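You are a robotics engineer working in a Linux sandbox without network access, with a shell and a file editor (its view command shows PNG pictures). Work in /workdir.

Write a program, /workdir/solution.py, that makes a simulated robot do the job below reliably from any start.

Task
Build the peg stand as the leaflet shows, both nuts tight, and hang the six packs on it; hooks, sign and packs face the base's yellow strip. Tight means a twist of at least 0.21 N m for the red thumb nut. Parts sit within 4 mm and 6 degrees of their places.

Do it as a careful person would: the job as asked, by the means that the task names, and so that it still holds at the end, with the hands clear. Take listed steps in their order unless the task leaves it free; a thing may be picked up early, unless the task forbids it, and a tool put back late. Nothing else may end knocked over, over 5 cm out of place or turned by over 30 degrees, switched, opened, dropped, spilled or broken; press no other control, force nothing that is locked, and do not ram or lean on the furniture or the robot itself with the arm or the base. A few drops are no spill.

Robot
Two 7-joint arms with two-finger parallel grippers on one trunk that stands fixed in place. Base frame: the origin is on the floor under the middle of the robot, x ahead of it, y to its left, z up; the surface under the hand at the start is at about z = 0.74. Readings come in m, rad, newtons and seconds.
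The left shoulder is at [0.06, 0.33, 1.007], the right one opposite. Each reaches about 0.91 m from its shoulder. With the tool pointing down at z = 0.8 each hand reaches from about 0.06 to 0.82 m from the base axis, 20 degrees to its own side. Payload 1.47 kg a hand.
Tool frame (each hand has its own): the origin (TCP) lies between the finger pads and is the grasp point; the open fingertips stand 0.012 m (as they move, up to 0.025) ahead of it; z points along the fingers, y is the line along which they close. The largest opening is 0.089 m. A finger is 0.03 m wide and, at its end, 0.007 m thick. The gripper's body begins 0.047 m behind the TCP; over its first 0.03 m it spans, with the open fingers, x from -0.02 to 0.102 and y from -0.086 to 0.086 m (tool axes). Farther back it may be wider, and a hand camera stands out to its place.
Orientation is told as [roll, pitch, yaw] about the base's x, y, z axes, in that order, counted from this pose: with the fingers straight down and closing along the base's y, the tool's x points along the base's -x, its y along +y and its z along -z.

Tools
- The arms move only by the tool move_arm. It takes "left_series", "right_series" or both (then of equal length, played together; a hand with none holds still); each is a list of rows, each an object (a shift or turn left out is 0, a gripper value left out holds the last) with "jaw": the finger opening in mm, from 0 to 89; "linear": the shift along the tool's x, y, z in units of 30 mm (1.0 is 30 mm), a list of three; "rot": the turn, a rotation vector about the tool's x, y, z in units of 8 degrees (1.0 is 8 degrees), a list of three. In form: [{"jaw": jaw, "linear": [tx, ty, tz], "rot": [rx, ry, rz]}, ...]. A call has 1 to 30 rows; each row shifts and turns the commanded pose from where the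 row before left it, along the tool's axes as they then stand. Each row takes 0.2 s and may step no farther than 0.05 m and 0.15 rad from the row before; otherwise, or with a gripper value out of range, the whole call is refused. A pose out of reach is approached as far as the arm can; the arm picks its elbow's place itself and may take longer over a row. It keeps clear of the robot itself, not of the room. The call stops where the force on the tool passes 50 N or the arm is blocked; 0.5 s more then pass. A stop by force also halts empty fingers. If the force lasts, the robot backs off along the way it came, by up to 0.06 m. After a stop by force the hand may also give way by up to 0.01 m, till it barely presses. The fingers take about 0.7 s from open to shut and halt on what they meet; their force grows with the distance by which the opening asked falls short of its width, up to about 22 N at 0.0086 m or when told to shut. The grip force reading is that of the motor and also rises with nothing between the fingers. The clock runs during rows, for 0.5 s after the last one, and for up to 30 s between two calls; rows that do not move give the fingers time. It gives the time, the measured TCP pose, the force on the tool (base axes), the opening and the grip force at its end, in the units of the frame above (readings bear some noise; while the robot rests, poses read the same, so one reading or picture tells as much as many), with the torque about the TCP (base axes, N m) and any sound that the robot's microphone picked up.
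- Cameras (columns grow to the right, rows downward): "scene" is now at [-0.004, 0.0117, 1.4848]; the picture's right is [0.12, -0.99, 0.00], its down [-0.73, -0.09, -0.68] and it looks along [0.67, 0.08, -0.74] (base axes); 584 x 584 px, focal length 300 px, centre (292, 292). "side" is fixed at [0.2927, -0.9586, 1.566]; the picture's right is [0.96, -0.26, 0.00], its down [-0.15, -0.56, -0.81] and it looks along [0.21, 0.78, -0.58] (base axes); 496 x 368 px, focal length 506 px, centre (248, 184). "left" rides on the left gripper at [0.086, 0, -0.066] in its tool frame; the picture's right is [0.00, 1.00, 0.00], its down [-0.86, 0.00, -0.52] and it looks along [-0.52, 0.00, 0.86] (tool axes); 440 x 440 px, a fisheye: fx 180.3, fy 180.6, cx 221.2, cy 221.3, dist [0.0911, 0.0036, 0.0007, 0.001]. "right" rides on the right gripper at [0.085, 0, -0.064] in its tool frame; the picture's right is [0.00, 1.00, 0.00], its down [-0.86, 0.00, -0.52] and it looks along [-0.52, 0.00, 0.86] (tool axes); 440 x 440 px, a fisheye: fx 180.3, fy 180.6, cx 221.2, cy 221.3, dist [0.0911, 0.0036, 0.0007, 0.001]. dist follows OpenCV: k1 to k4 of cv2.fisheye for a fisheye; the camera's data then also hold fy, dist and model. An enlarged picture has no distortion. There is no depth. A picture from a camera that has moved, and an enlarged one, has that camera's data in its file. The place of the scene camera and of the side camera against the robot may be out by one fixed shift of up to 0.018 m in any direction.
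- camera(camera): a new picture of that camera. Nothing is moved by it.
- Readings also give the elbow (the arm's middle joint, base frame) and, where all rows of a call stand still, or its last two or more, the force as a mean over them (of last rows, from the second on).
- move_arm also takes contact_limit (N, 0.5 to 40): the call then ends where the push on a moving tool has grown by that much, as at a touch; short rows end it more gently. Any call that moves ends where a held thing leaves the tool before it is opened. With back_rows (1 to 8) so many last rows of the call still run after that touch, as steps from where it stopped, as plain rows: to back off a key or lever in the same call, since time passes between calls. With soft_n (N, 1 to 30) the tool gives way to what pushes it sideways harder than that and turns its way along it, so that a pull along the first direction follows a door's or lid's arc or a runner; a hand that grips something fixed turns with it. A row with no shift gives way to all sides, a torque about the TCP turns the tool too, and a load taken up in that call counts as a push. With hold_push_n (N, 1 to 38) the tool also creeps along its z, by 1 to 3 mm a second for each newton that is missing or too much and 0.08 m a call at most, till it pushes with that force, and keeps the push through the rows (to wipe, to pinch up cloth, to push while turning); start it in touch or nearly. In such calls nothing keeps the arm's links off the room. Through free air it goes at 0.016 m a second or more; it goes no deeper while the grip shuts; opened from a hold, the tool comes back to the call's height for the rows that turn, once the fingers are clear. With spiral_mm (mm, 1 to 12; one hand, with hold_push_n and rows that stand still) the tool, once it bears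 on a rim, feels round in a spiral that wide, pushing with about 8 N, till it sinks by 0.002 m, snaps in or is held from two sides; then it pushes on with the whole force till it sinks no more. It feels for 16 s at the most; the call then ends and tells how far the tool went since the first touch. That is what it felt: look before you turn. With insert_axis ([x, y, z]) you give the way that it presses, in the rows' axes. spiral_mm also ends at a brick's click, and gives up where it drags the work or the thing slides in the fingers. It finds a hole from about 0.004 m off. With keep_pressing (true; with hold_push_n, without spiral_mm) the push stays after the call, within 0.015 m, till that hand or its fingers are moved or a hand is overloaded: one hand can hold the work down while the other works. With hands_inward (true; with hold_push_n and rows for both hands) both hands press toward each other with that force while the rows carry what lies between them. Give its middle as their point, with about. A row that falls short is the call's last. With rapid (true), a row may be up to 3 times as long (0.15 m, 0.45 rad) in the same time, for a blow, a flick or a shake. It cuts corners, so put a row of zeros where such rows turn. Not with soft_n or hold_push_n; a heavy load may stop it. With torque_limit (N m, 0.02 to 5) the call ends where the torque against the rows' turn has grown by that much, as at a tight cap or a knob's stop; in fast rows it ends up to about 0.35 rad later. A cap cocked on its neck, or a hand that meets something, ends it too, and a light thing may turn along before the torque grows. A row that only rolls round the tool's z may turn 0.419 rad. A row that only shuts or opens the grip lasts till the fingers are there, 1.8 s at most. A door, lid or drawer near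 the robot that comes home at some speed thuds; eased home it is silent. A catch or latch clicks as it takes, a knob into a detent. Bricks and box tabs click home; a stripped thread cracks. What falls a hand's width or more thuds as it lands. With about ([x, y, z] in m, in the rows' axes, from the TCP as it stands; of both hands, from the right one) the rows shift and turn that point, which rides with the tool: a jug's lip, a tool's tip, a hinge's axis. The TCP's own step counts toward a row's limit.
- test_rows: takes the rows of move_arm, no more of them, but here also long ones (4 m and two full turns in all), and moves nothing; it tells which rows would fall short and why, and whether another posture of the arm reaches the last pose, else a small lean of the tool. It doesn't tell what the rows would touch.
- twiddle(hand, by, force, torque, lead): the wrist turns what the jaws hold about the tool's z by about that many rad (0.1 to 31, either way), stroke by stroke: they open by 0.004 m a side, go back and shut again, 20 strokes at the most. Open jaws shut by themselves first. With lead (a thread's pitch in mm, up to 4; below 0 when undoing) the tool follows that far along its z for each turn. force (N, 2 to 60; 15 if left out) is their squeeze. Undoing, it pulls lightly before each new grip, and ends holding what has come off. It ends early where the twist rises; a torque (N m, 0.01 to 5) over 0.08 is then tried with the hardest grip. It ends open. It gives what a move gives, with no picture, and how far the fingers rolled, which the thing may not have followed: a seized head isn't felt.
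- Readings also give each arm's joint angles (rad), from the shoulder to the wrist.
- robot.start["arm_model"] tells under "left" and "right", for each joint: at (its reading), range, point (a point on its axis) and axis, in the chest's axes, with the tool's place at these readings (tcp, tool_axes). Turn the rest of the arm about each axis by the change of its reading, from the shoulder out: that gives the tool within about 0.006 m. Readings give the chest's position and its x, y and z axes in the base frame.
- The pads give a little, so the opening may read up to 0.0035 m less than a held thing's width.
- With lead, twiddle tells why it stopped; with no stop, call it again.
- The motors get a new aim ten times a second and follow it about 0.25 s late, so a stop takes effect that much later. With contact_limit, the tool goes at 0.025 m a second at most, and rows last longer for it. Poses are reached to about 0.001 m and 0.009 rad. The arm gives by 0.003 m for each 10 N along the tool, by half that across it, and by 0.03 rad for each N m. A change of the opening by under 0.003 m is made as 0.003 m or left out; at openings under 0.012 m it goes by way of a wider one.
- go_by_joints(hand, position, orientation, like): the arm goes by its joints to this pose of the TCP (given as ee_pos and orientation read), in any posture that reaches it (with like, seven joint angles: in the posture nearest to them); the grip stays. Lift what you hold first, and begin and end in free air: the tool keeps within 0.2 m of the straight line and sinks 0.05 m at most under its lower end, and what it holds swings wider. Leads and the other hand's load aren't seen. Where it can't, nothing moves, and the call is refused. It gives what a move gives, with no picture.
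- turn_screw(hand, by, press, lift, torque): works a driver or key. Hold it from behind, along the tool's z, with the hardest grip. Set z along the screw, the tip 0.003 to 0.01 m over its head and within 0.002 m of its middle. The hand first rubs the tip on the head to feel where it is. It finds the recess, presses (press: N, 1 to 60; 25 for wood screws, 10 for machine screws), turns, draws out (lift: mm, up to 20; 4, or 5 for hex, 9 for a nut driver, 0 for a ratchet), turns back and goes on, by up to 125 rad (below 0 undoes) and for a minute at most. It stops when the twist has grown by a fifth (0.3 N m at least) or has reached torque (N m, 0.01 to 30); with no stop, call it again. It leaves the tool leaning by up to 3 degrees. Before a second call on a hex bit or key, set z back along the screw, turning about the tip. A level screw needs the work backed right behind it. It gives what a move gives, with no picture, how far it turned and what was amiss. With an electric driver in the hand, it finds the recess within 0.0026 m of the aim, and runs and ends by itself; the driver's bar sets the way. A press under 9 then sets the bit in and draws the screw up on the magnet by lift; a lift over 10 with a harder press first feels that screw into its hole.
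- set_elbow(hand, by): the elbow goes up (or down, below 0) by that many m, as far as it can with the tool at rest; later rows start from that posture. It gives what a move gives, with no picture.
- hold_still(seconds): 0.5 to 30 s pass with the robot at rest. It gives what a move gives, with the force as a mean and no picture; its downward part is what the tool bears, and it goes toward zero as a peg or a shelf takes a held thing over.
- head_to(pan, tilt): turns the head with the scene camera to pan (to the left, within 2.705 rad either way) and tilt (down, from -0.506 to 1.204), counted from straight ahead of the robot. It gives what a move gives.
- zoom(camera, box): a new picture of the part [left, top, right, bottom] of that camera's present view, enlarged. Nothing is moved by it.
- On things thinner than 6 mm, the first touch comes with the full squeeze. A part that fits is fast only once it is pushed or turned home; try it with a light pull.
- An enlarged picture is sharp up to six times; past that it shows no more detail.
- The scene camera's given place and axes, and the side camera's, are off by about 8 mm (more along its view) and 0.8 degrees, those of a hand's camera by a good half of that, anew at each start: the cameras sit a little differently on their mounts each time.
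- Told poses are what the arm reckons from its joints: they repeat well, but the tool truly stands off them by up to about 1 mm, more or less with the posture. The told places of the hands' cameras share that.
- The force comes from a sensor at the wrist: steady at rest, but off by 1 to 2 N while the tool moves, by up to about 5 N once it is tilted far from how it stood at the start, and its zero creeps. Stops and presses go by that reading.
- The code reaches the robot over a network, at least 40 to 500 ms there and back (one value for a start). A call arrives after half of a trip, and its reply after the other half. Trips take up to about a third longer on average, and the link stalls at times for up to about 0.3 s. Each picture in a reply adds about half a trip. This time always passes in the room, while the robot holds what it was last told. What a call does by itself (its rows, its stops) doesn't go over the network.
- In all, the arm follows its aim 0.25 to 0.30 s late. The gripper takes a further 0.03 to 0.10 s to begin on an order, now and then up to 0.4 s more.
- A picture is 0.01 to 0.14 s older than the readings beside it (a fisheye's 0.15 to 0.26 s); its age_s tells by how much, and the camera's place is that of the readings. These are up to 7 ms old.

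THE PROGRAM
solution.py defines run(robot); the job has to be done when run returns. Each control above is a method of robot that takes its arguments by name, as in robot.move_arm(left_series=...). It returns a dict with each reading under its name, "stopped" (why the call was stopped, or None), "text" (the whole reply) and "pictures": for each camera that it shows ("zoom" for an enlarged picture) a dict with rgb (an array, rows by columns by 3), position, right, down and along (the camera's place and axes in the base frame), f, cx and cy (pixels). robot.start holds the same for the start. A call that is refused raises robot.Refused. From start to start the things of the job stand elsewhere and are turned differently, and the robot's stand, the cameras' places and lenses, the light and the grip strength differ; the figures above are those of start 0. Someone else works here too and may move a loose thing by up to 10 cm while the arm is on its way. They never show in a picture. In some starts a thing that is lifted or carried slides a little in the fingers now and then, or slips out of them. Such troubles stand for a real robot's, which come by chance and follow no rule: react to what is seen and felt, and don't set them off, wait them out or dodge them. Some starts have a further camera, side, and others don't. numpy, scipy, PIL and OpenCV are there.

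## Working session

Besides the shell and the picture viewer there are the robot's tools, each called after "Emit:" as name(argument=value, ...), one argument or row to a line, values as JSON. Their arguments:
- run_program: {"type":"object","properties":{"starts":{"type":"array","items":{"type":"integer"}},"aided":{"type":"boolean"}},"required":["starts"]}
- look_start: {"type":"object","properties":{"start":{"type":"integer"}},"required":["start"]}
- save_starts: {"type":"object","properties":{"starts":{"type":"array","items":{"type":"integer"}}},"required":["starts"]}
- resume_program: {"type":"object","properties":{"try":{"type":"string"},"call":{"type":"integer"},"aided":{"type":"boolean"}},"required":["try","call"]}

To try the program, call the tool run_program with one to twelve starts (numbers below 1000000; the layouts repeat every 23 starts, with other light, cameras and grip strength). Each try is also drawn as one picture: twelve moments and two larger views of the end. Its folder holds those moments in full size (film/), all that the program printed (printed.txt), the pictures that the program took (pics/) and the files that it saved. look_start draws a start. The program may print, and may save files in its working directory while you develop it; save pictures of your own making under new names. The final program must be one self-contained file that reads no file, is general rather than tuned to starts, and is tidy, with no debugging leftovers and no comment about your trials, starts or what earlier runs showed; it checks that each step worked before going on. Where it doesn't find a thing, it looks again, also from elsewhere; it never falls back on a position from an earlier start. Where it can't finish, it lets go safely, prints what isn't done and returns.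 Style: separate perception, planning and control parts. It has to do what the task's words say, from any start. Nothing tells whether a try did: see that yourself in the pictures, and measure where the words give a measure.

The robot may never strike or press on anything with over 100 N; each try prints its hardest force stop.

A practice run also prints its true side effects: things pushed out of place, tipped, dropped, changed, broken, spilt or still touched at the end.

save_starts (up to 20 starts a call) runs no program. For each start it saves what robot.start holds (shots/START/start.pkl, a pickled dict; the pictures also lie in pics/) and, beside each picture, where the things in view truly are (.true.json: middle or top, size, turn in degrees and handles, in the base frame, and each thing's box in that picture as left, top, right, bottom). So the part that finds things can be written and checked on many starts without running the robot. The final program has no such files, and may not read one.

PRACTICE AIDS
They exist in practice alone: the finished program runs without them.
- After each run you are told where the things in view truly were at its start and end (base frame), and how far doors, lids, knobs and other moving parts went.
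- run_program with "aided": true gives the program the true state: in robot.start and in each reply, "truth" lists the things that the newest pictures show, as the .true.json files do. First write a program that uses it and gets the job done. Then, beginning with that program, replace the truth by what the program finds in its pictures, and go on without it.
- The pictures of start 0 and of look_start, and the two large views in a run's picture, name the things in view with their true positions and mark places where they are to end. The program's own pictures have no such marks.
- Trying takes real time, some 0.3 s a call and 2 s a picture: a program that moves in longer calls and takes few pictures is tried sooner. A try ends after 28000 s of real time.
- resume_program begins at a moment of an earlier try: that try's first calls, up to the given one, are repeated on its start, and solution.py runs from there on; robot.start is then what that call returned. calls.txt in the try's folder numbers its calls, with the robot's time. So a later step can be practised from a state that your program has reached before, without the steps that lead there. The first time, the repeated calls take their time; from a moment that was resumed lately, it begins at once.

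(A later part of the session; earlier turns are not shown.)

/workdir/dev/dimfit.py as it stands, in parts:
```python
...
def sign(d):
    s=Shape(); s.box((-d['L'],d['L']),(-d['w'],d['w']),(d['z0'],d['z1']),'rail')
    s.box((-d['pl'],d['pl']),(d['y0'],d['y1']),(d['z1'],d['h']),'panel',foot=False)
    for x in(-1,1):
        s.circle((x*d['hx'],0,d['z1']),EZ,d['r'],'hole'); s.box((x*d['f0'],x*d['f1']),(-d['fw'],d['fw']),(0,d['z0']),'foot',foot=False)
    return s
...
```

Emit:
run_program(
  starts=[564,565,566,567,568,569,570,571,572,573,574,576],
)

```text
start 564: the program ran to its end; ended at 1924 s after 843 calls; force stops 0; side effects: none; picture: runs/037_start564/film.png
truly, at the start (base frame, m): peg stand base middle [0.719, 0.044, 0.762], turned -83.0 degrees; white post middle [0.696, 0.424, 0.842], turned -77.0 degrees; white post middle [0.716, 0.336, 0.842], turned -77.0 degrees; cross bar middle [0.483, 0.014, 0.748], turned -98.0 degrees; header sign middle [0.576, 0.044, 0.766], turned 86.0 degrees; peg hook middle [0.585, 0.414, 0.775], turned -77.0 degrees; green hand wipes pack middle [0.563, -0.211, 0.798], turned -84.0 degrees; green hand wipes pack middle [0.699, -0.29, 0.798], turned -89.0 degrees; peg hook middle [0.598, 0.356, 0.775], turned -77.0 degrees; pink face wipes pack middle [0.57, -0.301, 0.798], turned -84.0 degrees; pink face wipes pack middle [0.628, -0.206, 0.798], turned -89.0 degrees; peg hook middle [0.611, 0.297, 0.775], turned -77.0 degrees; blue lens wipes pack middle [0.692, -0.201, 0.798], turned -84.0 degrees; blue lens wipes pack middle [0.635, -0.296, 0.798], turned -89.0 degrees; red thumb nut middle [0.792, 0.45, 0.748], turned -34.0 degrees; red thumb nut middle [0.471, 0.331, 0.754],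 turned 100.0 degrees
truly, at the end (base frame, m): peg stand base middle [0.57, 0.024, 0.762], turned -103.0 degrees; white post middle [0.638, 0.141, 0.841], turned -104.0 degrees; white post middle [0.58, -0.111, 0.84], turned -13.0 degrees; cross bar middle [0.609, 0.015, 0.903], turned -103.0 degrees; header sign middle [0.609, 0.016, 0.937], turned -103.0 degrees; peg hook middle [0.597, 0.101, 0.904], turned -103.0 degrees; green hand wipes pack middle [0.599, 0.1, 0.855], turned -103.0 degrees; green hand wipes pack middle [0.574, 0.106, 0.854], turned -102.0 degrees; peg hook middle [0.561, -0.055, 0.904], turned -103.0 degrees; pink face wipes pack middle [0.581, 0.022, 0.855], turned -103.0 degrees; pink face wipes pack middle [0.557, 0.028, 0.854], turned -102.0 degrees; peg hook middle [0.579, 0.023, 0.904], turned -103.0 degrees; blue lens wipes pack middle [0.566, -0.056, 0.855], turned -103.0 degrees; blue lens wipes pack middle [0.541, -0.05, 0.854], turned -102.0 degrees; red thumb nut middle [0.637, 0.141, 0.927], turned 17.0 degrees; red thumb nut middle [0.58, -0.111, 0.927], turned 105.0 degrees
right post: the right post is not to be seen in its place
cross bar: the bar slipped
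right nut: the right nut did not run down tight
front blue pack: the pack slipped
The peg stand is built and stocked.

start 565: the program ran to its end; ended at 1570 s after 830 calls; force stops 0; side effects: none; picture: runs/037_start565/film.png
truly, at the start (base frame, m): peg stand base middle [0.691, -0.026, 0.762], turned 86.0 degrees; white post middle [0.783, 0.296, 0.842], turned -89.0 degrees; white post middle [0.784, 0.206, 0.842], turned -89.0 degrees; cross bar middle [0.429, -0.085, 0.748], turned -88.0 degrees; header sign middle [0.562, -0.031, 0.766], turned -95.0 degrees; peg hook middle [0.673, 0.31, 0.775], turned -89.0 degrees; green hand wipes pack middle [0.584, -0.259, 0.798], turned -125.0 degrees; green hand wipes pack middle [0.635, -0.409, 0.798], turned -130.0 degrees; peg hook middle [0.673, 0.25, 0.775], turned -89.0 degrees; pink face wipes pack middle [0.53, -0.332, 0.798], turned -125.0 degrees; pink face wipes pack middle [0.636, -0.298, 0.798], turned -130.0 degrees; peg hook middle [0.674, 0.19, 0.775], turned -89.0 degrees; blue lens wipes pack middle [0.688, -0.337, 0.798], turned -125.0 degrees; blue lens wipes pack middle [0.582, -0.37, 0.798], turned -130.0 degrees; red thumb nut middle [0.659, 0.414, 0.748], turned 14.0 degrees; red thumb nut middle [0.46, 0.232, 0.748], turned -172.0 degrees
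truly, at the end (base frame, m): peg stand base middle [0.556, -0.026, 0.762], turned 87.0 degrees; white post middle [0.51, -0.154, 0.841], turned -3.0 degrees; white post middle [0.524, 0.106, 0.841], turned -93.0 degrees; cross bar middle [0.518, -0.025, 0.903], turned -93.0 degrees; header sign middle [0.518, -0.025, 0.937], turned 87.0 degrees; peg hook middle [0.545, -0.106, 0.903], turned 87.0 degrees; green hand wipes pack middle [0.542, -0.106, 0.855], turned 87.0 degrees; green hand wipes pack middle [0.565, -0.107, 0.854], turned 86.0 degrees; peg hook middle [0.552, 0.053, 0.903], turned 87.0 degrees; pink face wipes pack middle [0.567, -0.027, 0.854], turned 88.0 degrees; pink face wipes pack middle [0.544, -0.026, 0.855], turned 88.0 degrees; peg hook middle [0.548, -0.026, 0.903], turned 87.0 degrees; blue lens wipes pack middle [0.573, 0.052, 0.854], turned 87.0 degrees; blue lens wipes pack middle [0.547, 0.054, 0.855], turned 87.0 degrees; red thumb nut middle [0.525, 0.106, 0.927], turned 30.0 degrees; red thumb nut middle [0.511, -0.154, 0.927], turned -150.0 degrees
left post: the post slipped
hook for the green packs: the hook slipped
hook for the green packs: the hook for the green packs does not go in
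The peg stand is built and stocked.

start 566: the program ran to its end; ended at 1057 s after 552 calls; force stops 0; side effects: none; picture: runs/037_start566/film.png
truly, at the start (base frame, m): peg stand base middle [0.548, 0.042, 0.762], turned -93.0 degrees; white post middle [0.554, 0.389, 0.842], turned -90.0 degrees; white post middle [0.553, 0.299, 0.842], turned -90.0 degrees; cross bar middle [0.367, -0.008, 0.748], turned -101.0 degrees; header sign middle [0.435, 0.07, 0.766], turned -90.0 degrees; peg hook middle [0.443, 0.404, 0.775], turned -90.0 degrees; green hand wipes pack middle [0.532, -0.257, 0.798], turned -64.0 degrees; green hand wipes pack middle [0.687, -0.286, 0.798], turned -69.0 degrees; peg hook middle [0.443, 0.344, 0.775], turned -90.0 degrees; pink face wipes pack middle [0.568, -0.34, 0.798], turned -64.0 degrees; pink face wipes pack middle [0.591, -0.231, 0.798], turned -69.0 degrees; peg hook middle [0.443, 0.284, 0.775], turned -90.0 degrees; blue lens wipes pack middle [0.65, -0.204, 0.798], turned -64.0 degrees; blue lens wipes pack middle [0.628, -0.313, 0.798], turned -69.0 degrees; red thumb nut middle [0.444, 0.503, 0.748], turned -126.0 degrees; red thumb nut middle [0.673, 0.451, 0.748], turned 42.0 degrees
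truly, at the end (base frame, m): peg stand base middle [0.548, 0.042, 0.762], turned -93.0 degrees; white post middle [0.581, -0.09, 0.84], turned 175.0 degrees; white post middle [0.595, 0.17, 0.84], turned -94.0 degrees; cross bar middle [0.588, 0.041, 0.903], turned -93.0 degrees; header sign middle [0.588, 0.041, 0.937], turned -93.0 degrees; peg hook middle [0.553, -0.037, 0.904], turned -93.0 degrees; green hand wipes pack middle [0.544, 0.124, 0.854], turned -94.0 degrees; green hand wipes pack middle [0.567, 0.123, 0.855], turned -94.0 degrees; peg hook middle [0.558, 0.043, 0.904], turned -93.0 degrees; pink face wipes pack middle [0.561, 0.043, 0.855], turned -95.0 degrees; pink face wipes pack middle [0.537, 0.044, 0.854], turned -94.0 degrees; peg hook middle [0.563, 0.123, 0.904], turned -93.0 degrees; blue lens wipes pack middle [0.532, -0.036, 0.854], turned -94.0 degrees; blue lens wipes pack middle [0.557, -0.037, 0.855], turned -94.0 degrees; red thumb nut middle [0.595, 0.17, 0.927], turned -139.0 degrees; red thumb nut middle [0.581, -0.09, 0.927], turned 1.0 degrees
The peg stand is built and stocked.

start 567: the program ran to its end; ended at 1750 s after 776 calls; force stops 0; side effects: none; picture: runs/037_start567/film.png
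truly, at the start (base frame, m): peg stand base middle [0.755, 0.005, 0.762], turned -108.0 degrees; white post middle [0.708, 0.334, 0.842], turned -91.0 degrees; white post middle [0.707, 0.244, 0.842], turned -91.0 degrees; cross bar middle [0.493, -0.013, 0.748], turned -86.0 degrees; header sign middle [0.577, 0.009, 0.766], turned -96.0 degrees; peg hook middle [0.598, 0.35, 0.775], turned -91.0 degrees; green hand wipes pack middle [0.532, -0.249, 0.798], turned -84.0 degrees; green hand wipes pack middle [0.669, -0.328, 0.798], turned -89.0 degrees; peg hook middle [0.597, 0.29, 0.775], turned -91.0 degrees; pink face wipes pack middle [0.539, -0.338, 0.798], turned -84.0 degrees; pink face wipes pack middle [0.597, -0.244, 0.798], turned -89.0 degrees; peg hook middle [0.596, 0.23, 0.775], turned -91.0 degrees; blue lens wipes pack middle [0.662, -0.238, 0.798], turned -84.0 degrees; blue lens wipes pack middle [0.604, -0.333, 0.798], turned -89.0 degrees; red thumb nut middle [0.468, 0.365, 0.75], turned -111.0 degrees; red thumb nut middle [0.765, 0.441, 0.748], turned -148.0 degrees
truly, at the end (base frame, m): peg stand base middle [0.58, 0.003, 0.762], turned -107.0 degrees; white post middle [0.581, -0.133, 0.84], turned -108.0 degrees; white post middle [0.656, 0.116, 0.84], turned -108.0 degrees; cross bar middle [0.619, -0.008, 0.903], turned 73.0 degrees; header sign middle [0.618, -0.008, 0.937], turned -107.0 degrees; peg hook middle [0.567, -0.076, 0.904], turned -107.0 degrees; green hand wipes pack middle [0.593, 0.083, 0.854], turned -107.0 degrees; green hand wipes pack middle [0.617, 0.077, 0.855], turned -107.0 degrees; peg hook middle [0.59, 0.001, 0.904], turned -107.0 degrees; pink face wipes pack middle [0.569, 0.007, 0.854], turned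 -107.0 degrees; pink face wipes pack middle [0.593, 0.0, 0.855], turned -108.0 degrees; peg hook middle [0.613, 0.078, 0.904], turned -107.0 degrees; blue lens wipes pack middle [0.569, -0.076, 0.855], turned -110.0 degrees; blue lens wipes pack middle [0.546, -0.069, 0.854], turned -108.0 degrees; red thumb nut middle [0.655, 0.116, 0.927], turned -62.0 degrees; red thumb nut middle [0.581, -0.133, 0.927], turned -178.0 degrees
left nut: the nut is not where it was
The peg stand is built and stocked.

start 568: the program ran to its end; ended at 1301 s after 613 calls; force stops 0; side effects: none; picture: runs/037_start568/film.png
truly, at the start (base frame, m): peg stand base middle [0.559, 0.018, 0.762], turned -107.0 degrees; white post middle [0.516, 0.376, 0.842], turned -89.0 degrees; white post middle [0.518, 0.286, 0.842], turned -89.0 degrees; cross bar middle [0.303, -0.023, 0.748], turned -88.0 degrees; header sign middle [0.384, 0.032, 0.766], turned -98.0 degrees; peg hook middle [0.406, 0.388, 0.775], turned -89.0 degrees; green hand wipes pack middle [0.502, -0.252, 0.798], turned -85.0 degrees; green hand wipes pack middle [0.636, -0.336, 0.798], turned -90.0 degrees; peg hook middle [0.407, 0.328, 0.775], turned -89.0 degrees; pink face wipes pack middle [0.506, -0.342, 0.798], turned -85.0 degrees; pink face wipes pack middle [0.566, -0.249, 0.798], turned -90.0 degrees; peg hook middle [0.409, 0.268, 0.775], turned -89.0 degrees; blue lens wipes pack middle [0.631, -0.246, 0.798], turned -85.0 degrees; blue lens wipes pack middle [0.571, -0.339, 0.798], turned -90.0 degrees; red thumb nut middle [0.457, 0.461, 0.748], turned 43.0 degrees; red thumb nut middle [0.302, 0.319, 0.76], turned -31.0 degrees
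truly, at the end (base frame, m): peg stand base middle [0.559, 0.018, 0.762], turned -107.0 degrees; white post middle [0.635, 0.13, 0.84], turned -108.0 degrees; white post middle [0.558, -0.118, 0.84], turned 162.0 degrees; cross bar middle [0.596, 0.006, 0.903], turned -107.0 degrees; header sign middle [0.597, 0.005, 0.937], turned -107.0 degrees; peg hook middle [0.567, 0.015, 0.904], turned -107.0 degrees; green hand wipes pack middle [0.571, 0.097, 0.854], turned -107.0 degrees; green hand wipes pack middle [0.596, 0.09, 0.855], turned -107.0 degrees; peg hook middle [0.543, -0.062, 0.904], turned -107.0 degrees; pink face wipes pack middle [0.546, 0.021, 0.854], turned -107.0 degrees; pink face wipes pack middle [0.572, 0.013, 0.855], turned -107.0 degrees; peg hook middle [0.591, 0.091, 0.904], turned -107.0 degrees; blue lens wipes pack middle [0.548, -0.063, 0.855], turned -108.0 degrees; blue lens wipes pack middle [0.526, -0.057, 0.854], turned -107.0 degrees; red thumb nut middle [0.558, -0.117, 0.927], turned -12.0 degrees; red thumb nut middle [0.635, 0.13, 0.927], turned -54.0 degrees
rear green pack: the pack slipped
The peg stand is built and stocked.

start 569: the program ran to its end; ended at 1448 s after 747 calls; force stops 0; side effects: none; picture: runs/037_start569/film.png
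truly, at the start (base frame, m): peg stand base middle [0.645, -0.11, 0.762], turned -88.0 degrees; white post middle [0.669, 0.287, 0.842], turned -87.0 degrees; white post middle [0.674, 0.197, 0.842], turned -87.0 degrees; cross bar middle [0.413, -0.117, 0.748], turned 104.0 degrees; header sign middle [0.5, -0.025, 0.766], turned -90.0 degrees; peg hook middle [0.559, 0.297, 0.775], turned -87.0 degrees; green hand wipes pack middle [0.428, -0.363, 0.798], turned -79.0 degrees; green hand wipes pack middle [0.57, -0.432, 0.798], turned -84.0 degrees; peg hook middle [0.561, 0.237, 0.775], turned -87.0 degrees; pink face wipes pack middle [0.442, -0.452, 0.798], turned -79.0 degrees; pink face wipes pack middle [0.492, -0.353, 0.798], turned -84.0 degrees; peg hook middle [0.564, 0.177, 0.775], turned -87.0 degrees; blue lens wipes pack middle [0.556, -0.343, 0.798], turned -79.0 degrees; blue lens wipes pack middle [0.506, -0.442, 0.798], turned -84.0 degrees; red thumb nut middle [0.374, 0.215, 0.748], turned -70.0 degrees; red thumb nut middle [0.553, 0.122, 0.748], turned -16.0 degrees
truly, at the end (base frame, m): peg stand base middle [0.621, -0.084, 0.762], turned -87.0 degrees; white post middle [0.654, 0.048, 0.84], turned -178.0 degrees; white post middle [0.666, -0.212, 0.84], turned -89.0 degrees; cross bar middle [0.661, -0.082, 0.903], turned 93.0 degrees; header sign middle [0.661, -0.082, 0.937], turned -87.0 degrees; peg hook middle [0.627, -0.003, 0.904], turned -87.0 degrees; green hand wipes pack middle [0.604, -0.005, 0.854], turned -87.0 degrees; green hand wipes pack middle [0.63, -0.003, 0.855], turned -88.0 degrees; peg hook middle [0.634, -0.163, 0.904], turned -87.0 degrees; pink face wipes pack middle [0.632, -0.083, 0.855], turned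 -89.0 degrees; pink face wipes pack middle [0.608, -0.084, 0.854], turned -87.0 degrees; peg hook middle [0.631, -0.083, 0.904], turned -87.0 degrees; blue lens wipes pack middle [0.638, -0.163, 0.855], turned -88.0 degrees; blue lens wipes pack middle [0.612, -0.165, 0.854], turned -88.0 degrees; red thumb nut middle [0.654, 0.048, 0.927], turned -48.0 degrees; red thumb nut middle [0.666, -0.212, 0.927], turned -49.0 degrees
hook for the blue packs: the hook slipped
sign: the right hand was stopped
sign: the sign slipped
rear blue pack: the pack slipped
The peg stand is built and stocked.

start 570: the program ran to its end; ended at 1159 s after 607 calls; force stops 0; side effects: none; picture: runs/037_start570/film.png
truly, at the start (base frame, m): peg stand base middle [0.56, 0.023, 0.762], turned -82.0 degrees; white post middle [0.558, 0.383, 0.842], turned -89.0 degrees; white post middle [0.56, 0.293, 0.842], turned -89.0 degrees; cross bar middle [0.342, 0.06, 0.748], turned 87.0 degrees; header sign middle [0.403, 0.034, 0.766], turned -85.0 degrees; peg hook middle [0.448, 0.396, 0.775], turned -89.0 degrees; green hand wipes pack middle [0.438, -0.238, 0.798], turned -83.0 degrees; green hand wipes pack middle [0.576, -0.316, 0.798], turned -88.0 degrees; peg hook middle [0.449, 0.336, 0.775], turned -89.0 degrees; pink face wipes pack middle [0.446, -0.328, 0.798], turned -83.0 degrees; pink face wipes pack middle [0.503, -0.232, 0.798], turned -88.0 degrees; peg hook middle [0.45, 0.276, 0.775], turned -89.0 degrees; blue lens wipes pack middle [0.568, -0.227, 0.798], turned -83.0 degrees; blue lens wipes pack middle [0.511, -0.322, 0.798], turned -88.0 degrees; red thumb nut middle [0.66, 0.381, 0.748], turned -5.0 degrees; red thumb nut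 middle [0.605, 0.277, 0.748], turned -179.0 degrees
truly, at the end (base frame, m): peg stand base middle [0.56, 0.023, 0.762], turned -82.0 degrees; white post middle [0.618, -0.1, 0.84], turned -173.0 degrees; white post middle [0.581, 0.157, 0.84], turned -82.0 degrees; cross bar middle [0.6, 0.029, 0.903], turned 98.0 degrees; header sign middle [0.6, 0.028, 0.937], turned -82.0 degrees; peg hook middle [0.581, -0.055, 0.904], turned -82.0 degrees; green hand wipes pack middle [0.562, 0.104, 0.855], turned -82.0 degrees; green hand wipes pack middle [0.535, 0.1, 0.854], turned -82.0 degrees; peg hook middle [0.57, 0.025, 0.904], turned -82.0 degrees; pink face wipes pack middle [0.547, 0.022, 0.854], turned -82.0 degrees; pink face wipes pack middle [0.572, 0.025, 0.855], turned -82.0 degrees; peg hook middle [0.558, 0.103, 0.904], turned -82.0 degrees; blue lens wipes pack middle [0.586, -0.054, 0.855], turned -83.0 degrees; blue lens wipes pack middle [0.56, -0.058, 0.854], turned -82.0 degrees; red thumb nut middle [0.58, 0.157, 0.927], turned -52.0 degrees; red thumb nut middle [0.618, -0.1, 0.927], turned 95.0 degrees
The peg stand is built and stocked.

start 571: the program ran to its end; ended at 1570 s after 744 calls; force stops 0; side effects: none; picture: runs/037_start571/film.png
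truly, at the start (base frame, m): peg stand base middle [0.649, 0.04, 0.762], turned -99.0 degrees; white post middle [0.684, 0.36, 0.842], turned -103.0 degrees; white post middle [0.664, 0.272, 0.842], turned -103.0 degrees; cross bar middle [0.397, -0.038, 0.748], turned -92.0 degrees; header sign middle [0.488, -0.045, 0.766], turned 86.0 degrees; peg hook middle [0.58, 0.399, 0.775], turned -103.0 degrees; green hand wipes pack middle [0.583, -0.265, 0.798], turned -57.0 degrees; green hand wipes pack middle [0.741, -0.276, 0.798], turned -62.0 degrees; peg hook middle [0.567, 0.341, 0.775], turned -103.0 degrees; pink face wipes pack middle [0.629, -0.342, 0.798], turned -57.0 degrees; pink face wipes pack middle [0.639, -0.232, 0.798], turned -62.0 degrees; peg hook middle [0.553, 0.282, 0.775], turned -103.0 degrees; blue lens wipes pack middle [0.695, -0.199, 0.798], turned -57.0 degrees; blue lens wipes pack middle [0.685, -0.309, 0.798], turned -62.0 degrees; red thumb nut middle [0.712, 0.304, 0.753], turned 108.0 degrees; red thumb nut middle [0.389, 0.294, 0.748], turned 19.0 degrees
truly, at the end (base frame, m): peg stand base middle [0.612, 0.04, 0.762], turned -99.0 degrees; white post middle [0.631, -0.094, 0.84], turned 170.0 degrees; white post middle [0.671, 0.162, 0.84], turned -100.0 degrees; cross bar middle [0.651, 0.034, 0.903], turned -99.0 degrees; header sign middle [0.65, 0.034, 0.937], turned -99.0 degrees; peg hook middle [0.609, -0.04, 0.904], turned -99.0 degrees; green hand wipes pack middle [0.64, 0.117, 0.855], turned -98.0 degrees; green hand wipes pack middle [0.614, 0.121, 0.854], turned -99.0 degrees; peg hook middle [0.621, 0.039, 0.904], turned -99.0 degrees; pink face wipes pack middle [0.624, 0.039, 0.855], turned -99.0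 degrees; pink face wipes pack middle [0.6, 0.043, 0.854], turned -98.0 degrees; peg hook middle [0.634, 0.118, 0.904], turned -99.0 degrees; blue lens wipes pack middle [0.611, -0.04, 0.855], turned -97.0 degrees; blue lens wipes pack middle [0.588, -0.036, 0.854], turned -99.0 degrees; red thumb nut middle [0.631, -0.094, 0.927], turned -9.0 degrees; red thumb nut middle [0.671, 0.162, 0.927], turned -52.0 degrees
right post: the post slipped
cross bar: the bar is not where it was
The peg stand is built and stocked.

start 572: the program ran to its end; ended at 1260 s after 652 calls; force stops 0; side effects: none; picture: runs/037_start572/film.png
truly, at the start (base frame, m): peg stand base middle [0.638, -0.045, 0.762], turned -80.0 degrees; white post middle [0.704, 0.335, 0.842], turned -78.0 degrees; white post middle [0.722, 0.247, 0.842], turned -78.0 degrees; cross bar middle [0.408, -0.066, 0.748], turned -101.0 degrees; header sign middle [0.505, -0.058, 0.766], turned -92.0 degrees; peg hook middle [0.593, 0.328, 0.775], turned -78.0 degrees; green hand wipes pack middle [0.45, -0.291, 0.798], turned -100.0 degrees; green hand wipes pack middle [0.559, -0.405, 0.798], turned -105.0 degrees; peg hook middle [0.605, 0.269, 0.775], turned -78.0 degrees; pink face wipes pack middle [0.432, -0.379, 0.798], turned -100.0 degrees; pink face wipes pack middle [0.514, -0.304, 0.798], turned -105.0 degrees; peg hook middle [0.617, 0.21, 0.775], turned -78.0 degrees; blue lens wipes pack middle [0.578, -0.317, 0.798], turned -100.0 degrees; blue lens wipes pack middle [0.496, -0.392, 0.798], turned -105.0 degrees; red thumb nut middle [0.36, 0.224, 0.748], turned 120.0 degrees; red thumb nut middle [0.419, 0.397, 0.748], turned -65.0 degrees
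truly, at the end (base frame, m): peg stand base middle [0.612, -0.047, 0.762], turned -93.0 degrees; white post middle [0.659, 0.081, 0.84], turned -94.0 degrees; white post middle [0.644, -0.179, 0.84], turned -4.0 degrees; cross bar middle [0.652, -0.049, 0.903], turned -93.0 degrees; header sign middle [0.652, -0.049, 0.937], turned -93.0 degrees; peg hook middle [0.626, 0.033, 0.904], turned -93.0 degrees; green hand wipes pack middle [0.606, 0.034, 0.854], turned -93.0 degrees; green hand wipes pack middle [0.629, 0.033, 0.855], turned -92.0 degrees; peg hook middle [0.621, -0.047, 0.904], turned -93.0 degrees; pink face wipes pack middle [0.603, -0.046, 0.854], turned -93.0 degrees; pink face wipes pack middle [0.626, -0.047, 0.855], turned -93.0 degrees; peg hook middle [0.617, -0.127, 0.904], turned -93.0 degrees; blue lens wipes pack middle [0.621, -0.127, 0.855], turned -93.0 degrees; blue lens wipes pack middle [0.598, -0.125, 0.854], turned -93.0 degrees; red thumb nut middle [0.644, -0.179, 0.927], turned 134.0 degrees; red thumb nut middle [0.659, 0.081, 0.927], turned -110.0 degrees
rear green pack: the pack slipped
The peg stand is built and stocked.

start 573: the program ran to its end; ended at 1083 s after 568 calls; force stops 0; side effects: none; picture: runs/037_start573/film.png
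truly, at the start (base frame, m): peg stand base middle [0.626, 0.025, 0.762], turned -88.0 degrees; white post middle [0.744, 0.368, 0.842], turned -92.0 degrees; white post middle [0.74, 0.278, 0.842], turned -92.0 degrees; cross bar middle [0.487, 0.035, 0.748], turned -100.0 degrees; header sign middle [0.417, -0.029, 0.766], turned -92.0 degrees; peg hook middle [0.634, 0.387, 0.775], turned -92.0 degrees; green hand wipes pack middle [0.509, -0.265, 0.798], turned -96.0 degrees; green hand wipes pack middle [0.625, -0.373, 0.798], turned -101.0 degrees; peg hook middle [0.632, 0.327, 0.775], turned -92.0 degrees; pink face wipes pack middle [0.496, -0.354, 0.798], turned -96.0 degrees; pink face wipes pack middle [0.573, -0.274, 0.798], turned -101.0 degrees; peg hook middle [0.63, 0.267, 0.775], turned -92.0 degrees; blue lens wipes pack middle [0.638, -0.284, 0.798], turned -96.0 degrees; blue lens wipes pack middle [0.56, -0.364, 0.798], turned -101.0 degrees; red thumb nut middle [0.689, 0.464, 0.748], turned -8.0 degrees; red thumb nut middle [0.495, 0.267, 0.748], turned 161.0 degrees
truly, at the end (base frame, m): peg stand base middle [0.626, 0.025, 0.762], turned -88.0 degrees; white post middle [0.67, -0.104, 0.84], turned -89.0 degrees; white post middle [0.661, 0.156, 0.84], turned -89.0 degrees; cross bar middle [0.664, 0.027, 0.903], turned -88.0 degrees; header sign middle [0.666, 0.027, 0.937], turned -88.0 degrees; peg hook middle [0.636, -0.053, 0.904], turned -88.0 degrees; green hand wipes pack middle [0.634, 0.106, 0.855], turned -89.0 degrees; green hand wipes pack middle [0.61, 0.106, 0.854], turned -89.0 degrees; peg hook middle [0.631, 0.106, 0.904], turned -88.0 degrees; pink face wipes pack middle [0.613, 0.025, 0.854], turned -89.0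 degrees; pink face wipes pack middle [0.638, 0.026, 0.855], turned -89.0 degrees; peg hook middle [0.634, 0.026, 0.904], turned -88.0 degrees; blue lens wipes pack middle [0.639, -0.053, 0.855], turned -89.0 degrees; blue lens wipes pack middle [0.617, -0.054, 0.854], turned -88.0 degrees; red thumb nut middle [0.661, 0.156, 0.927], turned -23.0 degrees; red thumb nut middle [0.669, -0.104, 0.927], turned 83.0 degrees
The peg stand is built and stocked.

start 574: the program ran to its end; ended at 1265 s after 647 calls; force stops 0; side effects: none; picture: runs/037_start574/film.png
truly, at the start (base frame, m): peg stand base middle [0.643, -0.03, 0.762], turned -104.0 degrees; white post middle [0.656, 0.294, 0.842], turned -92.0 degrees; white post middle [0.653, 0.204, 0.842], turned -92.0 degrees; cross bar middle [0.409, -0.053, 0.748], turned 94.0 degrees; header sign middle [0.496, -0.037, 0.766], turned -91.0 degrees; peg hook middle [0.546, 0.313, 0.775], turned -92.0 degrees; green hand wipes pack middle [0.528, -0.336, 0.798], turned -57.0 degrees; green hand wipes pack middle [0.686, -0.347, 0.798], turned -62.0 degrees; peg hook middle [0.544, 0.253, 0.775], turned -92.0 degrees; pink face wipes pack middle [0.574, -0.414, 0.798], turned -57.0 degrees; pink face wipes pack middle [0.584, -0.303, 0.798], turned -62.0 degrees; peg hook middle [0.542, 0.193, 0.775], turned -92.0 degrees; blue lens wipes pack middle [0.64, -0.27, 0.798], turned -57.0 degrees; blue lens wipes pack middle [0.63, -0.381, 0.798], turned -62.0 degrees; red thumb nut middle [0.474, 0.363, 0.754], turned 177.0 degrees; red thumb nut middle [0.693, 0.402, 0.748], turned -135.0 degrees
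truly, at the end (base frame, m): peg stand base middle [0.603, -0.026, 0.762], turned -91.0 degrees; white post middle [0.64, -0.157, 0.84], turned 178.0 degrees; white post middle [0.646, 0.103, 0.84], turned -92.0 degrees; cross bar middle [0.644, -0.027, 0.903], turned 89.0 degrees; header sign middle [0.643, -0.027, 0.937], turned -91.0 degrees; peg hook middle [0.612, -0.106, 0.904], turned -91.0 degrees; green hand wipes pack middle [0.594, 0.055, 0.854], turned -92.0 degrees; green hand wipes pack middle [0.616, 0.055, 0.855], turned -92.0 degrees; peg hook middle [0.613, -0.026, 0.904], turned -91.0 degrees; pink face wipes pack middle [0.616, -0.026, 0.855], turned -91.0 degrees; pink face wipes pack middle [0.593, -0.025, 0.854], turned -92.0 degrees; peg hook middle [0.615, 0.054, 0.904], turned -91.0 degrees; blue lens wipes pack middle [0.59, -0.105, 0.854], turned -92.0 degrees; blue lens wipes pack middle [0.614, -0.106, 0.855], turned -92.0 degrees; red thumb nut middle [0.64, -0.157, 0.927], turned -176.0 degrees; red thumb nut middle [0.645, 0.103, 0.927], turned -137.0 degrees
front pink pack: it hangs a little off its place, where the fingers have no room
The peg stand is built and stocked.

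start 576: the program ran to its end; ended at 1258 s after 650 calls; force stops 0; side effects: none; picture: runs/037_start576/film.png
truly, at the start (base frame, m): peg stand base middle [0.679, 0.015, 0.762], turned 106.0 degrees; white post middle [0.714, 0.407, 0.842], turned -90.0 degrees; white post middle [0.714, 0.317, 0.842], turned -90.0 degrees; cross bar middle [0.479, 0.026, 0.748], turned -90.0 degrees; header sign middle [0.538, 0.069, 0.766], turned -90.0 degrees; peg hook middle [0.604, 0.422, 0.775], turned -90.0 degrees; green hand wipes pack middle [0.515, -0.247, 0.798], turned -81.0 degrees; green hand wipes pack middle [0.654, -0.321, 0.798], turned -86.0 degrees; peg hook middle [0.604, 0.362, 0.775], turned -90.0 degrees; pink face wipes pack middle [0.525, -0.336, 0.798], turned -81.0 degrees; pink face wipes pack middle [0.579, -0.239, 0.798], turned -86.0 degrees; peg hook middle [0.604, 0.302, 0.775], turned -90.0 degrees; blue lens wipes pack middle [0.644, -0.232, 0.798], turned -81.0 degrees; blue lens wipes pack middle [0.59, -0.329, 0.798], turned -86.0 degrees; red thumb nut middle [0.505, 0.345, 0.76], turned 96.0 degrees; red thumb nut middle [0.525, 0.446, 0.76], turned -86.0 degrees
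truly, at the end (base frame, m): peg stand base middle [0.512, -0.01, 0.762], turned 94.0 degrees; white post middle [0.465, 0.117, 0.84], turned -88.0 degrees; white post middle [0.481, -0.142, 0.84], turned -87.0 degrees; cross bar middle [0.473, -0.013, 0.903], turned -86.0 degrees; header sign middle [0.473, -0.013, 0.937], turned 94.0 degrees; peg hook middle [0.499, 0.069, 0.904], turned 94.0 degrees; green hand wipes pack middle [0.527, -0.089, 0.854], turned 94.0 degrees; green hand wipes pack middle [0.505, -0.091, 0.855], turned 94.0 degrees; peg hook middle [0.509, -0.091, 0.904], turned 94.0 degrees; pink face wipes pack middle [0.499, -0.012, 0.855], turned 94.0 degrees; pink face wipes pack middle [0.525, -0.01, 0.854], turned 93.0 degrees; peg hook middle [0.504, -0.011, 0.904], turned 94.0 degrees; blue lens wipes pack middle [0.494, 0.068, 0.855], turned 94.0 degrees; blue lens wipes pack middle [0.52, 0.07, 0.854], turned 94.0 degrees; red thumb nut middle [0.465, 0.117, 0.927], turned 136.0 degrees; red thumb nut middle [0.481, -0.142, 0.927], turned -95.0 degrees
The peg stand is built and stocked.
```

```bash
cd /workdir && ls runs/037_start564 && for s in 564 565 569 574; do echo "== $s"; cat runs/037_start$s/printed.txt; done; grep -n -i "twiddle" runs/037_start564/calls.txt | cut -c1-220; echo; for s in 565 566 567 568 569 570 571 572 573 574 576; do echo "$s: $(grep -c twiddle runs/037_start$s/calls.txt)"; done; cmp solution.py <(cat solution.py) && grep -c "def experiment\|dev only" solution.py
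```

```text
calls.txt
film
film.png
pics
printed.txt
solution.py
== 564
right post: the right post is not to be seen in its place
cross bar: the bar slipped
right nut: the right nut did not run down tight
front blue pack: the pack slipped
The peg stand is built and stocked.
== 565
left post: the post slipped
hook for the green packs: the hook slipped
hook for the green packs: the hook for the green packs does not go in
The peg stand is built and stocked.
== 569
hook for the blue packs: the hook slipped
sign: the right hand was stopped
sign: the sign slipped
rear blue pack: the pack slipped
The peg stand is built and stocked.
== 574
front pink pack: it hangs a little off its place, where the fingers have no room
The peg stand is built and stocked.
482:482 1022.1 s twiddle
483:483 1082.5 s twiddle
484:484 1117.2 s twiddle
550:550 1308.0 s twiddle
551:551 1368.0 s twiddle
552:552 1405.2 s twiddle
587:587 1490.6 s twiddle

565: 6
566: 6
567: 6
568: 6
569: 6
570: 6
571: 6
572: 6
573: 6
574: 6
576: 6
0
```

View /workdir/runs/037_start564/film.png

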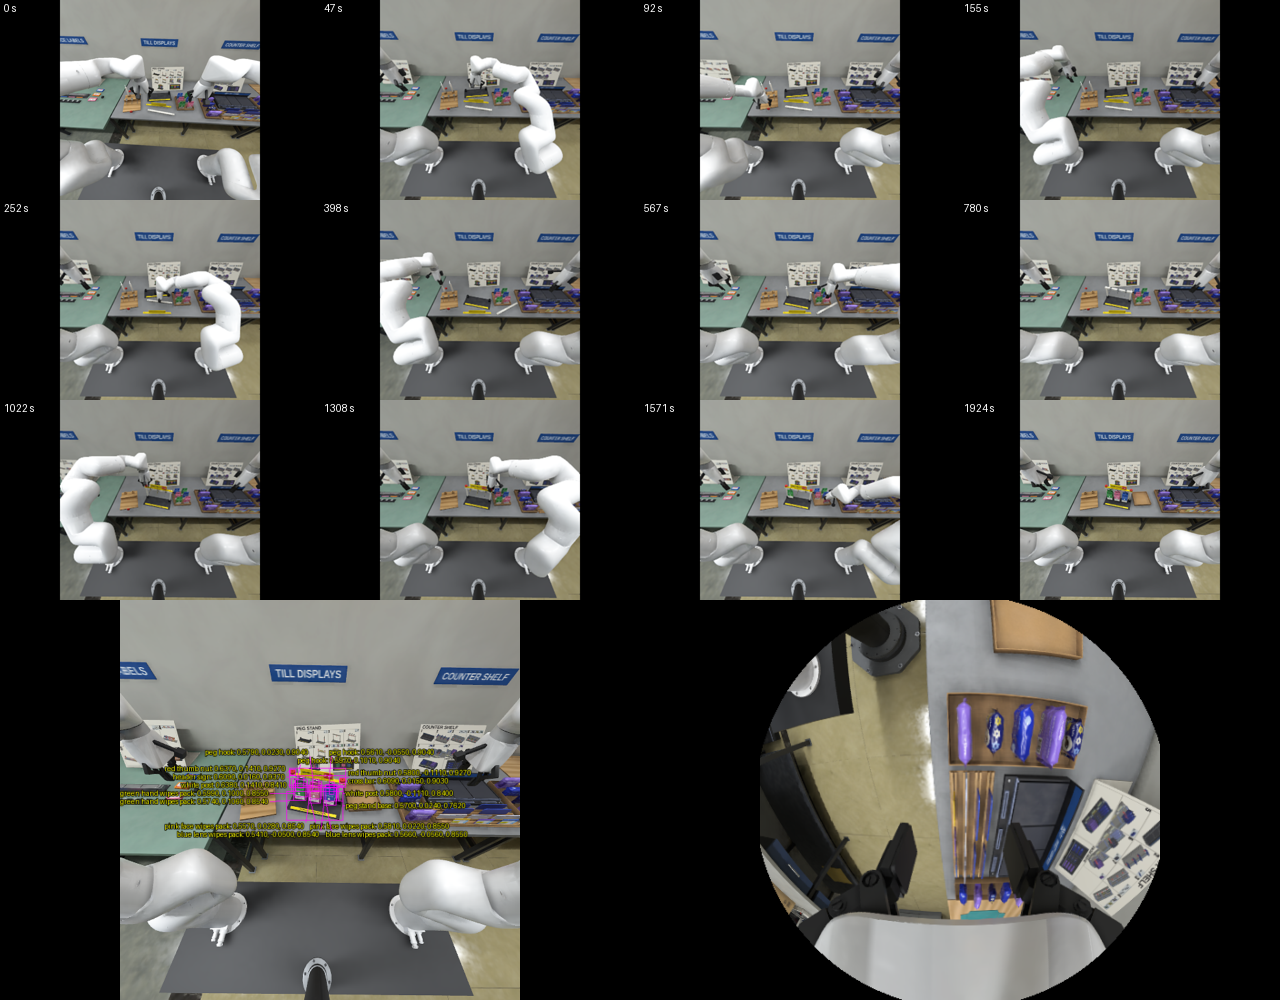

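```bash
cd /workdir && cat > dev/check037.py <<'EOF'
import numpy as np
# true end poses as told by the run: (x, y, z, turn)
R = {
564: dict(base=(.570,.024,.762,-103), post=[(.638,.141,.841,-104),(.580,-.111,.840,-13)], bar=(.609,.015,.903,-103), sign=(.609,.016,.937,-103),
  hook=[(.597,.101,.904,-103),(.561,-.055,.904,-103),(.579,.023,.904,-103)], green=[(.599,.100,.855,-103),(.574,.106,.854,-102)], pink=[(.581,.022,.855,-103),(.557,.028,.854,-102)], blue=[(.566,-.056,.855,-103),(.541,-.050,.854,-102)], nut=[(.637,.141,.927),(.580,-.111,.927)]),
565: dict(base=(.556,-.026,.762,87), post=[(.510,-.154,.841,-3),(.524,.106,.841,-93)], bar=(.518,-.025,.903,-93), sign=(.518,-.025,.937,87),
  hook=[(.545,-.106,.903,87),(.552,.053,.903,87),(.548,-.026,.903,87)], green=[(.542,-.106,.855,87),(.565,-.107,.854,86)], pink=[(.567,-.027,.854,88),(.544,-.026,.855,88)], blue=[(.573,.052,.854,87),(.547,.054,.855,87)], nut=[(.525,.106,.927),(.511,-.154,.927)]),
566: dict(base=(.548,.042,.762,-93), post=[(.581,-.090,.840,175),(.595,.170,.840,-94)], bar=(.588,.041,.903,-93), sign=(.588,.041,.937,-93),
  hook=[(.553,-.037,.904,-93),(.558,.043,.904,-93),(.563,.123,.904,-93)], green=[(.544,.124,.854,-94),(.567,.123,.855,-94)], pink=[(.561,.043,.855,-95),(.537,.044,.854,-94)], blue=[(.532,-.036,.854,-94),(.557,-.037,.855,-94)], nut=[(.595,.170,.927),(.581,-.090,.927)]),
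567: dict(base=(.580,.003,.762,-107), post=[(.581,-.133,.840,-108),(.656,.116,.840,-108)], bar=(.619,-.008,.903,73), sign=(.618,-.008,.937,-107),
  hook=[(.567,-.076,.904,-107),(.590,.001,.904,-107),(.613,.078,.904,-107)], green=[(.593,.083,.854,-107),(.617,.077,.855,-107)], pink=[(.569,.007,.854,-107),(.593,.000,.855,-108)], blue=[(.569,-.076,.855,-110),(.546,-.069,.854,-108)], nut=[(.655,.116,.927),(.581,-.133,.927)]),
568: dict(base=(.559,.018,.762,-107), post=[(.635,.130,.840,-108),(.558,-.118,.840,162)], bar=(.596,.006,.903,-107), sign=(.597,.005,.937,-107),
  hook=[(.567,.015,.904,-107),(.543,-.062,.904,-107),(.591,.091,.904,-107)], green=[(.571,.097,.854,-107),(.596,.090,.855,-107)], pink=[(.546,.021,.854,-107),(.572,.013,.855,-107)], blue=[(.548,-.063,.855,-108),(.526,-.057,.854,-107)], nut=[(.558,-.117,.927),(.635,.130,.927)]),
569: dict(base=(.621,-.084,.762,-87), post=[(.654,.048,.840,-178),(.666,-.212,.840,-89)], bar=(.661,-.082,.903,93), sign=(.661,-.082,.937,-87),
  hook=[(.627,-.003,.904,-87),(.634,-.163,.904,-87),(.631,-.083,.904,-87)], green=[(.604,-.005,.854,-87),(.630,-.003,.855,-88)], pink=[(.632,-.083,.855,-89),(.608,-.084,.854,-87)], blue=[(.638,-.163,.855,-88),(.612,-.165,.854,-88)], nut=[(.654,.048,.927),(.666,-.212,.927)]),
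570: dict(base=(.560,.023,.762,-82), post=[(.618,-.100,.840,-173),(.581,.157,.840,-82)], bar=(.600,.029,.903,98), sign=(.600,.028,.937,-82),
  hook=[(.581,-.055,.904,-82),(.570,.025,.904,-82),(.558,.103,.904,-82)], green=[(.562,.104,.855,-82),(.535,.100,.854,-82)], pink=[(.547,.022,.854,-82),(.572,.025,.855,-82)], blue=[(.586,-.054,.855,-83),(.560,-.058,.854,-82)], nut=[(.580,.157,.927),(.618,-.100,.927)]),
571: dict(base=(.612,.040,.762,-99), post=[(.631,-.094,.840,170),(.671,.162,.840,-100)], bar=(.651,.034,.903,-99), sign=(.650,.034,.937,-99),
  hook=[(.609,-.040,.904,-99),(.621,.039,.904,-99),(.634,.118,.904,-99)], green=[(.640,.117,.855,-98),(.614,.121,.854,-99)], pink=[(.624,.039,.855,-99),(.600,.043,.854,-98)], blue=[(.611,-.040,.855,-97),(.588,-.036,.854,-99)], nut=[(.631,-.094,.927),(.671,.162,.927)]),
572: dict(base=(.612,-.047,.762,-93), post=[(.659,.081,.840,-94),(.644,-.179,.840,-4)], bar=(.652,-.049,.903,-93), sign=(.652,-.049,.937,-93),
  hook=[(.626,.033,.904,-93),(.621,-.047,.904,-93),(.617,-.127,.904,-93)], green=[(.606,.034,.854,-93),(.629,.033,.855,-92)], pink=[(.603,-.046,.854,-93),(.626,-.047,.855,-93)], blue=[(.621,-.127,.855,-93),(.598,-.125,.854,-93)], nut=[(.644,-.179,.927),(.659,.081,.927)]),
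573: dict(base=(.626,.025,.762,-88), post=[(.670,-.104,.840,-89),(.661,.156,.840,-89)], bar=(.664,.027,.903,-88), sign=(.666,.027,.937,-88),
  hook=[(.636,-.053,.904,-88),(.631,.106,.904,-88),(.634,.026,.904,-88)], green=[(.634,.106,.855,-89),(.610,.106,.854,-89)], pink=[(.613,.025,.854,-89),(.638,.026,.855,-89)], blue=[(.639,-.053,.855,-89),(.617,-.054,.854,-88)], nut=[(.661,.156,.927),(.669,-.104,.927)]),
574: dict(base=(.603,-.026,.762,-91), post=[(.640,-.157,.840,178),(.646,.103,.840,-92)], bar=(.644,-.027,.903,89), sign=(.643,-.027,.937,-91),
  hook=[(.612,-.106,.904,-91),(.613,-.026,.904,-91),(.615,.054,.904,-91)], green=[(.594,.055,.854,-92),(.616,.055,.855,-92)], pink=[(.616,-.026,.855,-91),(.593,-.025,.854,-92)], blue=[(.590,-.105,.854,-92),(.614,-.106,.855,-92)], nut=[(.640,-.157,.927),(.645,.103,.927)]),
576: dict(base=(.512,-.010,.762,94), post=[(.465,.117,.840,-88),(.481,-.142,.840,-87)], bar=(.473,-.013,.903,-86), sign=(.473,-.013,.937,94),
  hook=[(.499,.069,.904,94),(.509,-.091,.904,94),(.504,-.011,.904,94)], green=[(.527,-.089,.854,94),(.505,-.091,.855,94)], pink=[(.499,-.012,.855,94),(.525,-.010,.854,93)], blue=[(.494,.068,.855,94),(.520,.070,.854,94)], nut=[(.465,.117,.927),(.481,-.142,.927)]),
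}
for s, r in R.items():
    bx, by, _, t = r['base']; a = np.radians(t)
    ex, ey = np.array([np.cos(a), np.sin(a)]), np.array([-np.sin(a), np.cos(a)])
    loc = lambda p: 1000*np.array([(np.array(p[:2])-[bx,by])@ex, (np.array(p[:2])-[bx,by])@ey])
    turn = lambda p, m: abs((p[3]-t+m/2) % m - m/2)
    err, ang = {}, {}
    for k in ('post','nut'):
        err[k] = max(np.linalg.norm(loc(p)-[130*np.sign(loc(p)[0]),40]) for p in r[k])
    ang['post'] = max(turn(p,90) for p in r['post'])
    for k,m in (('bar',180),('sign',360)):
        err[k] = np.linalg.norm(loc(r[k])-[0,40]); ang[k] = turn(r[k],m)
    err['hook'] = max(np.linalg.norm(loc(p)-[80*round(loc(p)[0]/80),10]) for p in r['hook']); ang['hook'] = max(turn(p,360) for p in r['hook'])
    e=[]; g=[]
    for c,x in (('green',-80),('pink',0),('blue',80)):
        for p,d in zip(sorted(r[c], key=lambda p:-loc(p)[1]), (27,51.7)):
            e.append(np.linalg.norm(loc(p)-[x,40-d])); g.append(turn(p,360))
    err['pack']=max(e); ang['pack']=max(g)
    print(s, ' '.join(f'{k} {v:.1f}' for k,v in err.items()), '| deg', ' '.join(f'{k} {v:.0f}' for k,v in ang.items()))
EOF
python3 dev/check037.py; echo; grep -n "did not run down tight" solution.py; n=$(grep -n "did not run down tight" solution.py | head -1 | cut -d: -f1); sed -n "$((n-45)),$((n+25))p" solution.py; grep -n "def twiddle\|def run_down\|def screw\|twiddle(" solution.py; sed -n '545,592p' runs/037_start564/calls.txt | cut -c1-120; cmp solution.py runs/037_start564/solution.py && echo same-as-run
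```

```text
564 post 0.7 nut 1.4 bar 0.0 sign 1.0 hook 1.5 pack 3.0 | deg post 1 bar 0 sign 0 hook 0 pack 1
565 post 1.1 nut 2.1 bar 2.2 sign 2.2 hook 3.2 pack 3.3 | deg post 0 bar 0 sign 0 hook 0 pack 1
566 post 0.4 nut 0.4 bar 1.1 sign 1.1 hook 1.8 pack 3.8 | deg post 2 bar 0 sign 0 hook 0 pack 2
567 post 0.8 nut 1.3 bar 1.0 sign 0.7 hook 1.4 pack 1.8 | deg post 1 bar 0 sign 0 hook 0 pack 3
568 post 1.2 nut 1.6 bar 1.3 sign 1.3 hook 2.2 pack 2.5 | deg post 1 bar 0 sign 0 hook 0 pack 1
569 post 1.8 nut 1.8 bar 0.1 sign 0.1 hook 1.2 pack 2.0 | deg post 2 bar 0 sign 0 hook 0 pack 2
570 post 0.6 nut 1.5 bar 0.6 sign 0.7 hook 1.0 pack 2.4 | deg post 1 bar 0 sign 0 hook 0 pack 1
571 post 0.9 nut 0.9 bar 0.6 sign 1.5 hook 1.0 pack 2.6 | deg post 1 bar 0 sign 0 hook 0 pack 2
572 post 1.1 nut 1.1 bar 0.1 sign 0.1 hook 1.1 pack 2.7 | deg post 1 bar 0 sign 0 hook 0 pack 1
573 post 0.7 nut 1.6 bar 2.1 sign 0.6 hook 3.2 pack 3.2 | deg post 1 bar 0 sign 0 hook 0 pack 1
574 post 0.8 nut 0.8 bar 1.1 sign 0.3 hook 0.6 pack 1.9 | deg post 1 bar 0 sign 0 hook 0 pack 1
576 post 2.0 nut 2.0 bar 0.9 sign 0.9 hook 2.6 pack 2.3 | deg post 2 bar 0 sign 0 hook 0 pack 1

2496:            raise Mishap(f'the {slot.name} did not run down tight')
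            goal = self.world.goal(slot)
            arm.settle(arm.tool_for(goal @ slot.entry[-1]), contact_limit=3)
            self.lower(arm, goal, 1.5 * MM)
        self.withdraw(arm)
        seen, merit = self.observer.seen_in(arm, part, slot)
        if merit < 0.9 * FOUND:
            raise Mishap(f'the {slot.name} is not to be seen in its place')
        part.pose = seen.pose
        if self.world.sits(part, slot):
            self.world.install(part, slot)

    def insert(self, arm, slot, twin):
        """Lowers the held part into or onto its seat; where it does not go in, it is tried all round."""
        for attempt, asides in enumerate((PROBES[:1], PROBES)):
            above = raised(self.world.goal(slot) @ slot.entry[0] @ twin, 0.012 * attempt)
            self.check(arm, arm.move(arm.tool_for(above), contact_limit=4))
            goal = self.observer.align(arm, slot) @ twin
            if any(self.probe(arm, slot, moved(goal, aside), feel=not attempt) for aside in asides):
                return
        raise Mishap(f'the {slot.name} does not go in')

    def probe(self, arm, slot, goal, feel):
        """Lowers the held part at one place, and feels round there if asked to. Gives whether it went in."""
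        part, slack = arm.held, slot.mouth / (2 if arm.held.kind == 'hook' else 4)
        seated = raised(goal, THREAD_LENGTH if part.kind == 'nut' else 0.0)
        self.check(arm, arm.settle(arm.tool_for(raised(goal, slot.mouth + 3 * MM)), contact_limit=4))
        self.lower(arm, seated, slack)
        if seated[2, 3] + 4 * MM < part.position[2] < goal[2, 3] + slot.mouth - 6 * MM:
            arm.move(raised(arm.pose, seated[2, 3] - part.position[2] - 2 * MM), step=CREEP_STEP, contact_limit=8)
        if feel and part.position[2] > seated[2, 3] + slack and arm.grips_well():
            arm.feel_in(10, 4)
        self.check(arm, '')
        if part.position[2] < seated[2, 3] + slack:
            return True
        self.check(arm, arm.move(arm.tool_for(raised(goal, slot.mouth + 5 * MM))))
        return False

    def tighten(self, arm, slot):
        """Spins the held nut down its stud until the twist is reached."""
        for _ in range(6):
            stop = self.rig.call('twiddle', hand=arm.name, by=25, lead=THREAD_PITCH, torque=NUT_TORQUE, force=15)
            if stop:
                break
        if 'rose to the torque' not in stop:
            self.withdraw(arm)
            raise Mishap(f'the {slot.name} did not run down tight')

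    def hang(self, arm, slot):
        """Threads the held pack onto its hook."""
        for _ in range(3):
            goal = self.observer.align(arm, slot)
            look, *way = [arm.tool_for(goal @ step) for step in slot.entry]
            self.check(arm, arm.move(way[0], step=0.008) or arm.settle(way[0]))
            stop = arm.move(*way[1:3], step=CREEP_STEP, contact_limit=3) or arm.move(way[-1], contact_limit=3)
            self.check(arm, '')
            if not stop:
                return
            back = arm.pose[:3, 3] @ goal[:3, 1] - MM
            self.check(arm, arm.move(*[pose for pose in way[::-1] if pose[:3, 3] @ goal[:3, 1] < back], look))
        raise Mishap(f'the {slot.name} does not go onto its hook')

    def nudge(self, plan):
        """Draws a part aside with the shut fingertips on its top."""
        arm, back = plan.arm, frame(-0.04 * EZ)
        arm.set_jaw(0)
        self.travel(arm, plan.tool @ back)
        if (arm.move(raised(plan.tool, 4 * MM), contact_limit=4)
                or arm.move(raised(plan.tool, -6 * MM), step=CREEP_STEP, contact_limit=4)):
            arm.wipe(plan.shift, 6)
        arm.move(arm.pose @ back, step=0.01)
        plan.part.strayed = True
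545 1242.1 s move_arm
546 1243.2 s move_arm
547 1244.4 s move_arm
548 1245.7 s move_arm
549 1247.5 s move_arm
550 1308.0 s twiddle
551 1368.0 s twiddle
552 1405.2 s twiddle
553 1406.4 s move_arm
554 1407.9 s move_arm
555 1408.3 s test_rows
556 1412.0 s move_arm
557 1413.7 s go_by_joints
558 1414.0 s zoom
559 1414.6 s zoom
560 1415.8 s zoom
561 1416.4 s test_rows
562 1424.1 s move_arm
563 1425.6 s move_arm
564 1426.0 s zoom
565 1426.6 s test_rows
566 1429.8 s move_arm
567 1430.1 s zoom
568 1430.7 s test_rows
569 1437.7 s move_arm
570 1444.6 s move_arm
571 1446.1 s move_arm
572 1446.5 s zoom
573 1454.5 s test_rows
574 1458.4 s move_arm
575 1459.5 s move_arm
576 1459.9 s test_rows
577 1466.9 s move_arm
578 1468.8 s move_arm
579 1469.2 s zoom
580 1469.9 s test_rows
581 1471.0 s move_arm
582 1473.1 s move_arm
583 1474.2 s move_arm
584 1475.3 s move_arm
585 1476.5 s move_arm
586 1478.0 s move_arm
587 1490.6 s twiddle
588 1491.7 s move_arm
589 1493.2 s move_arm
590 1493.6 s zoom
591 1494.2 s zoom
592 1494.9 s test_rows
same-as-run
```

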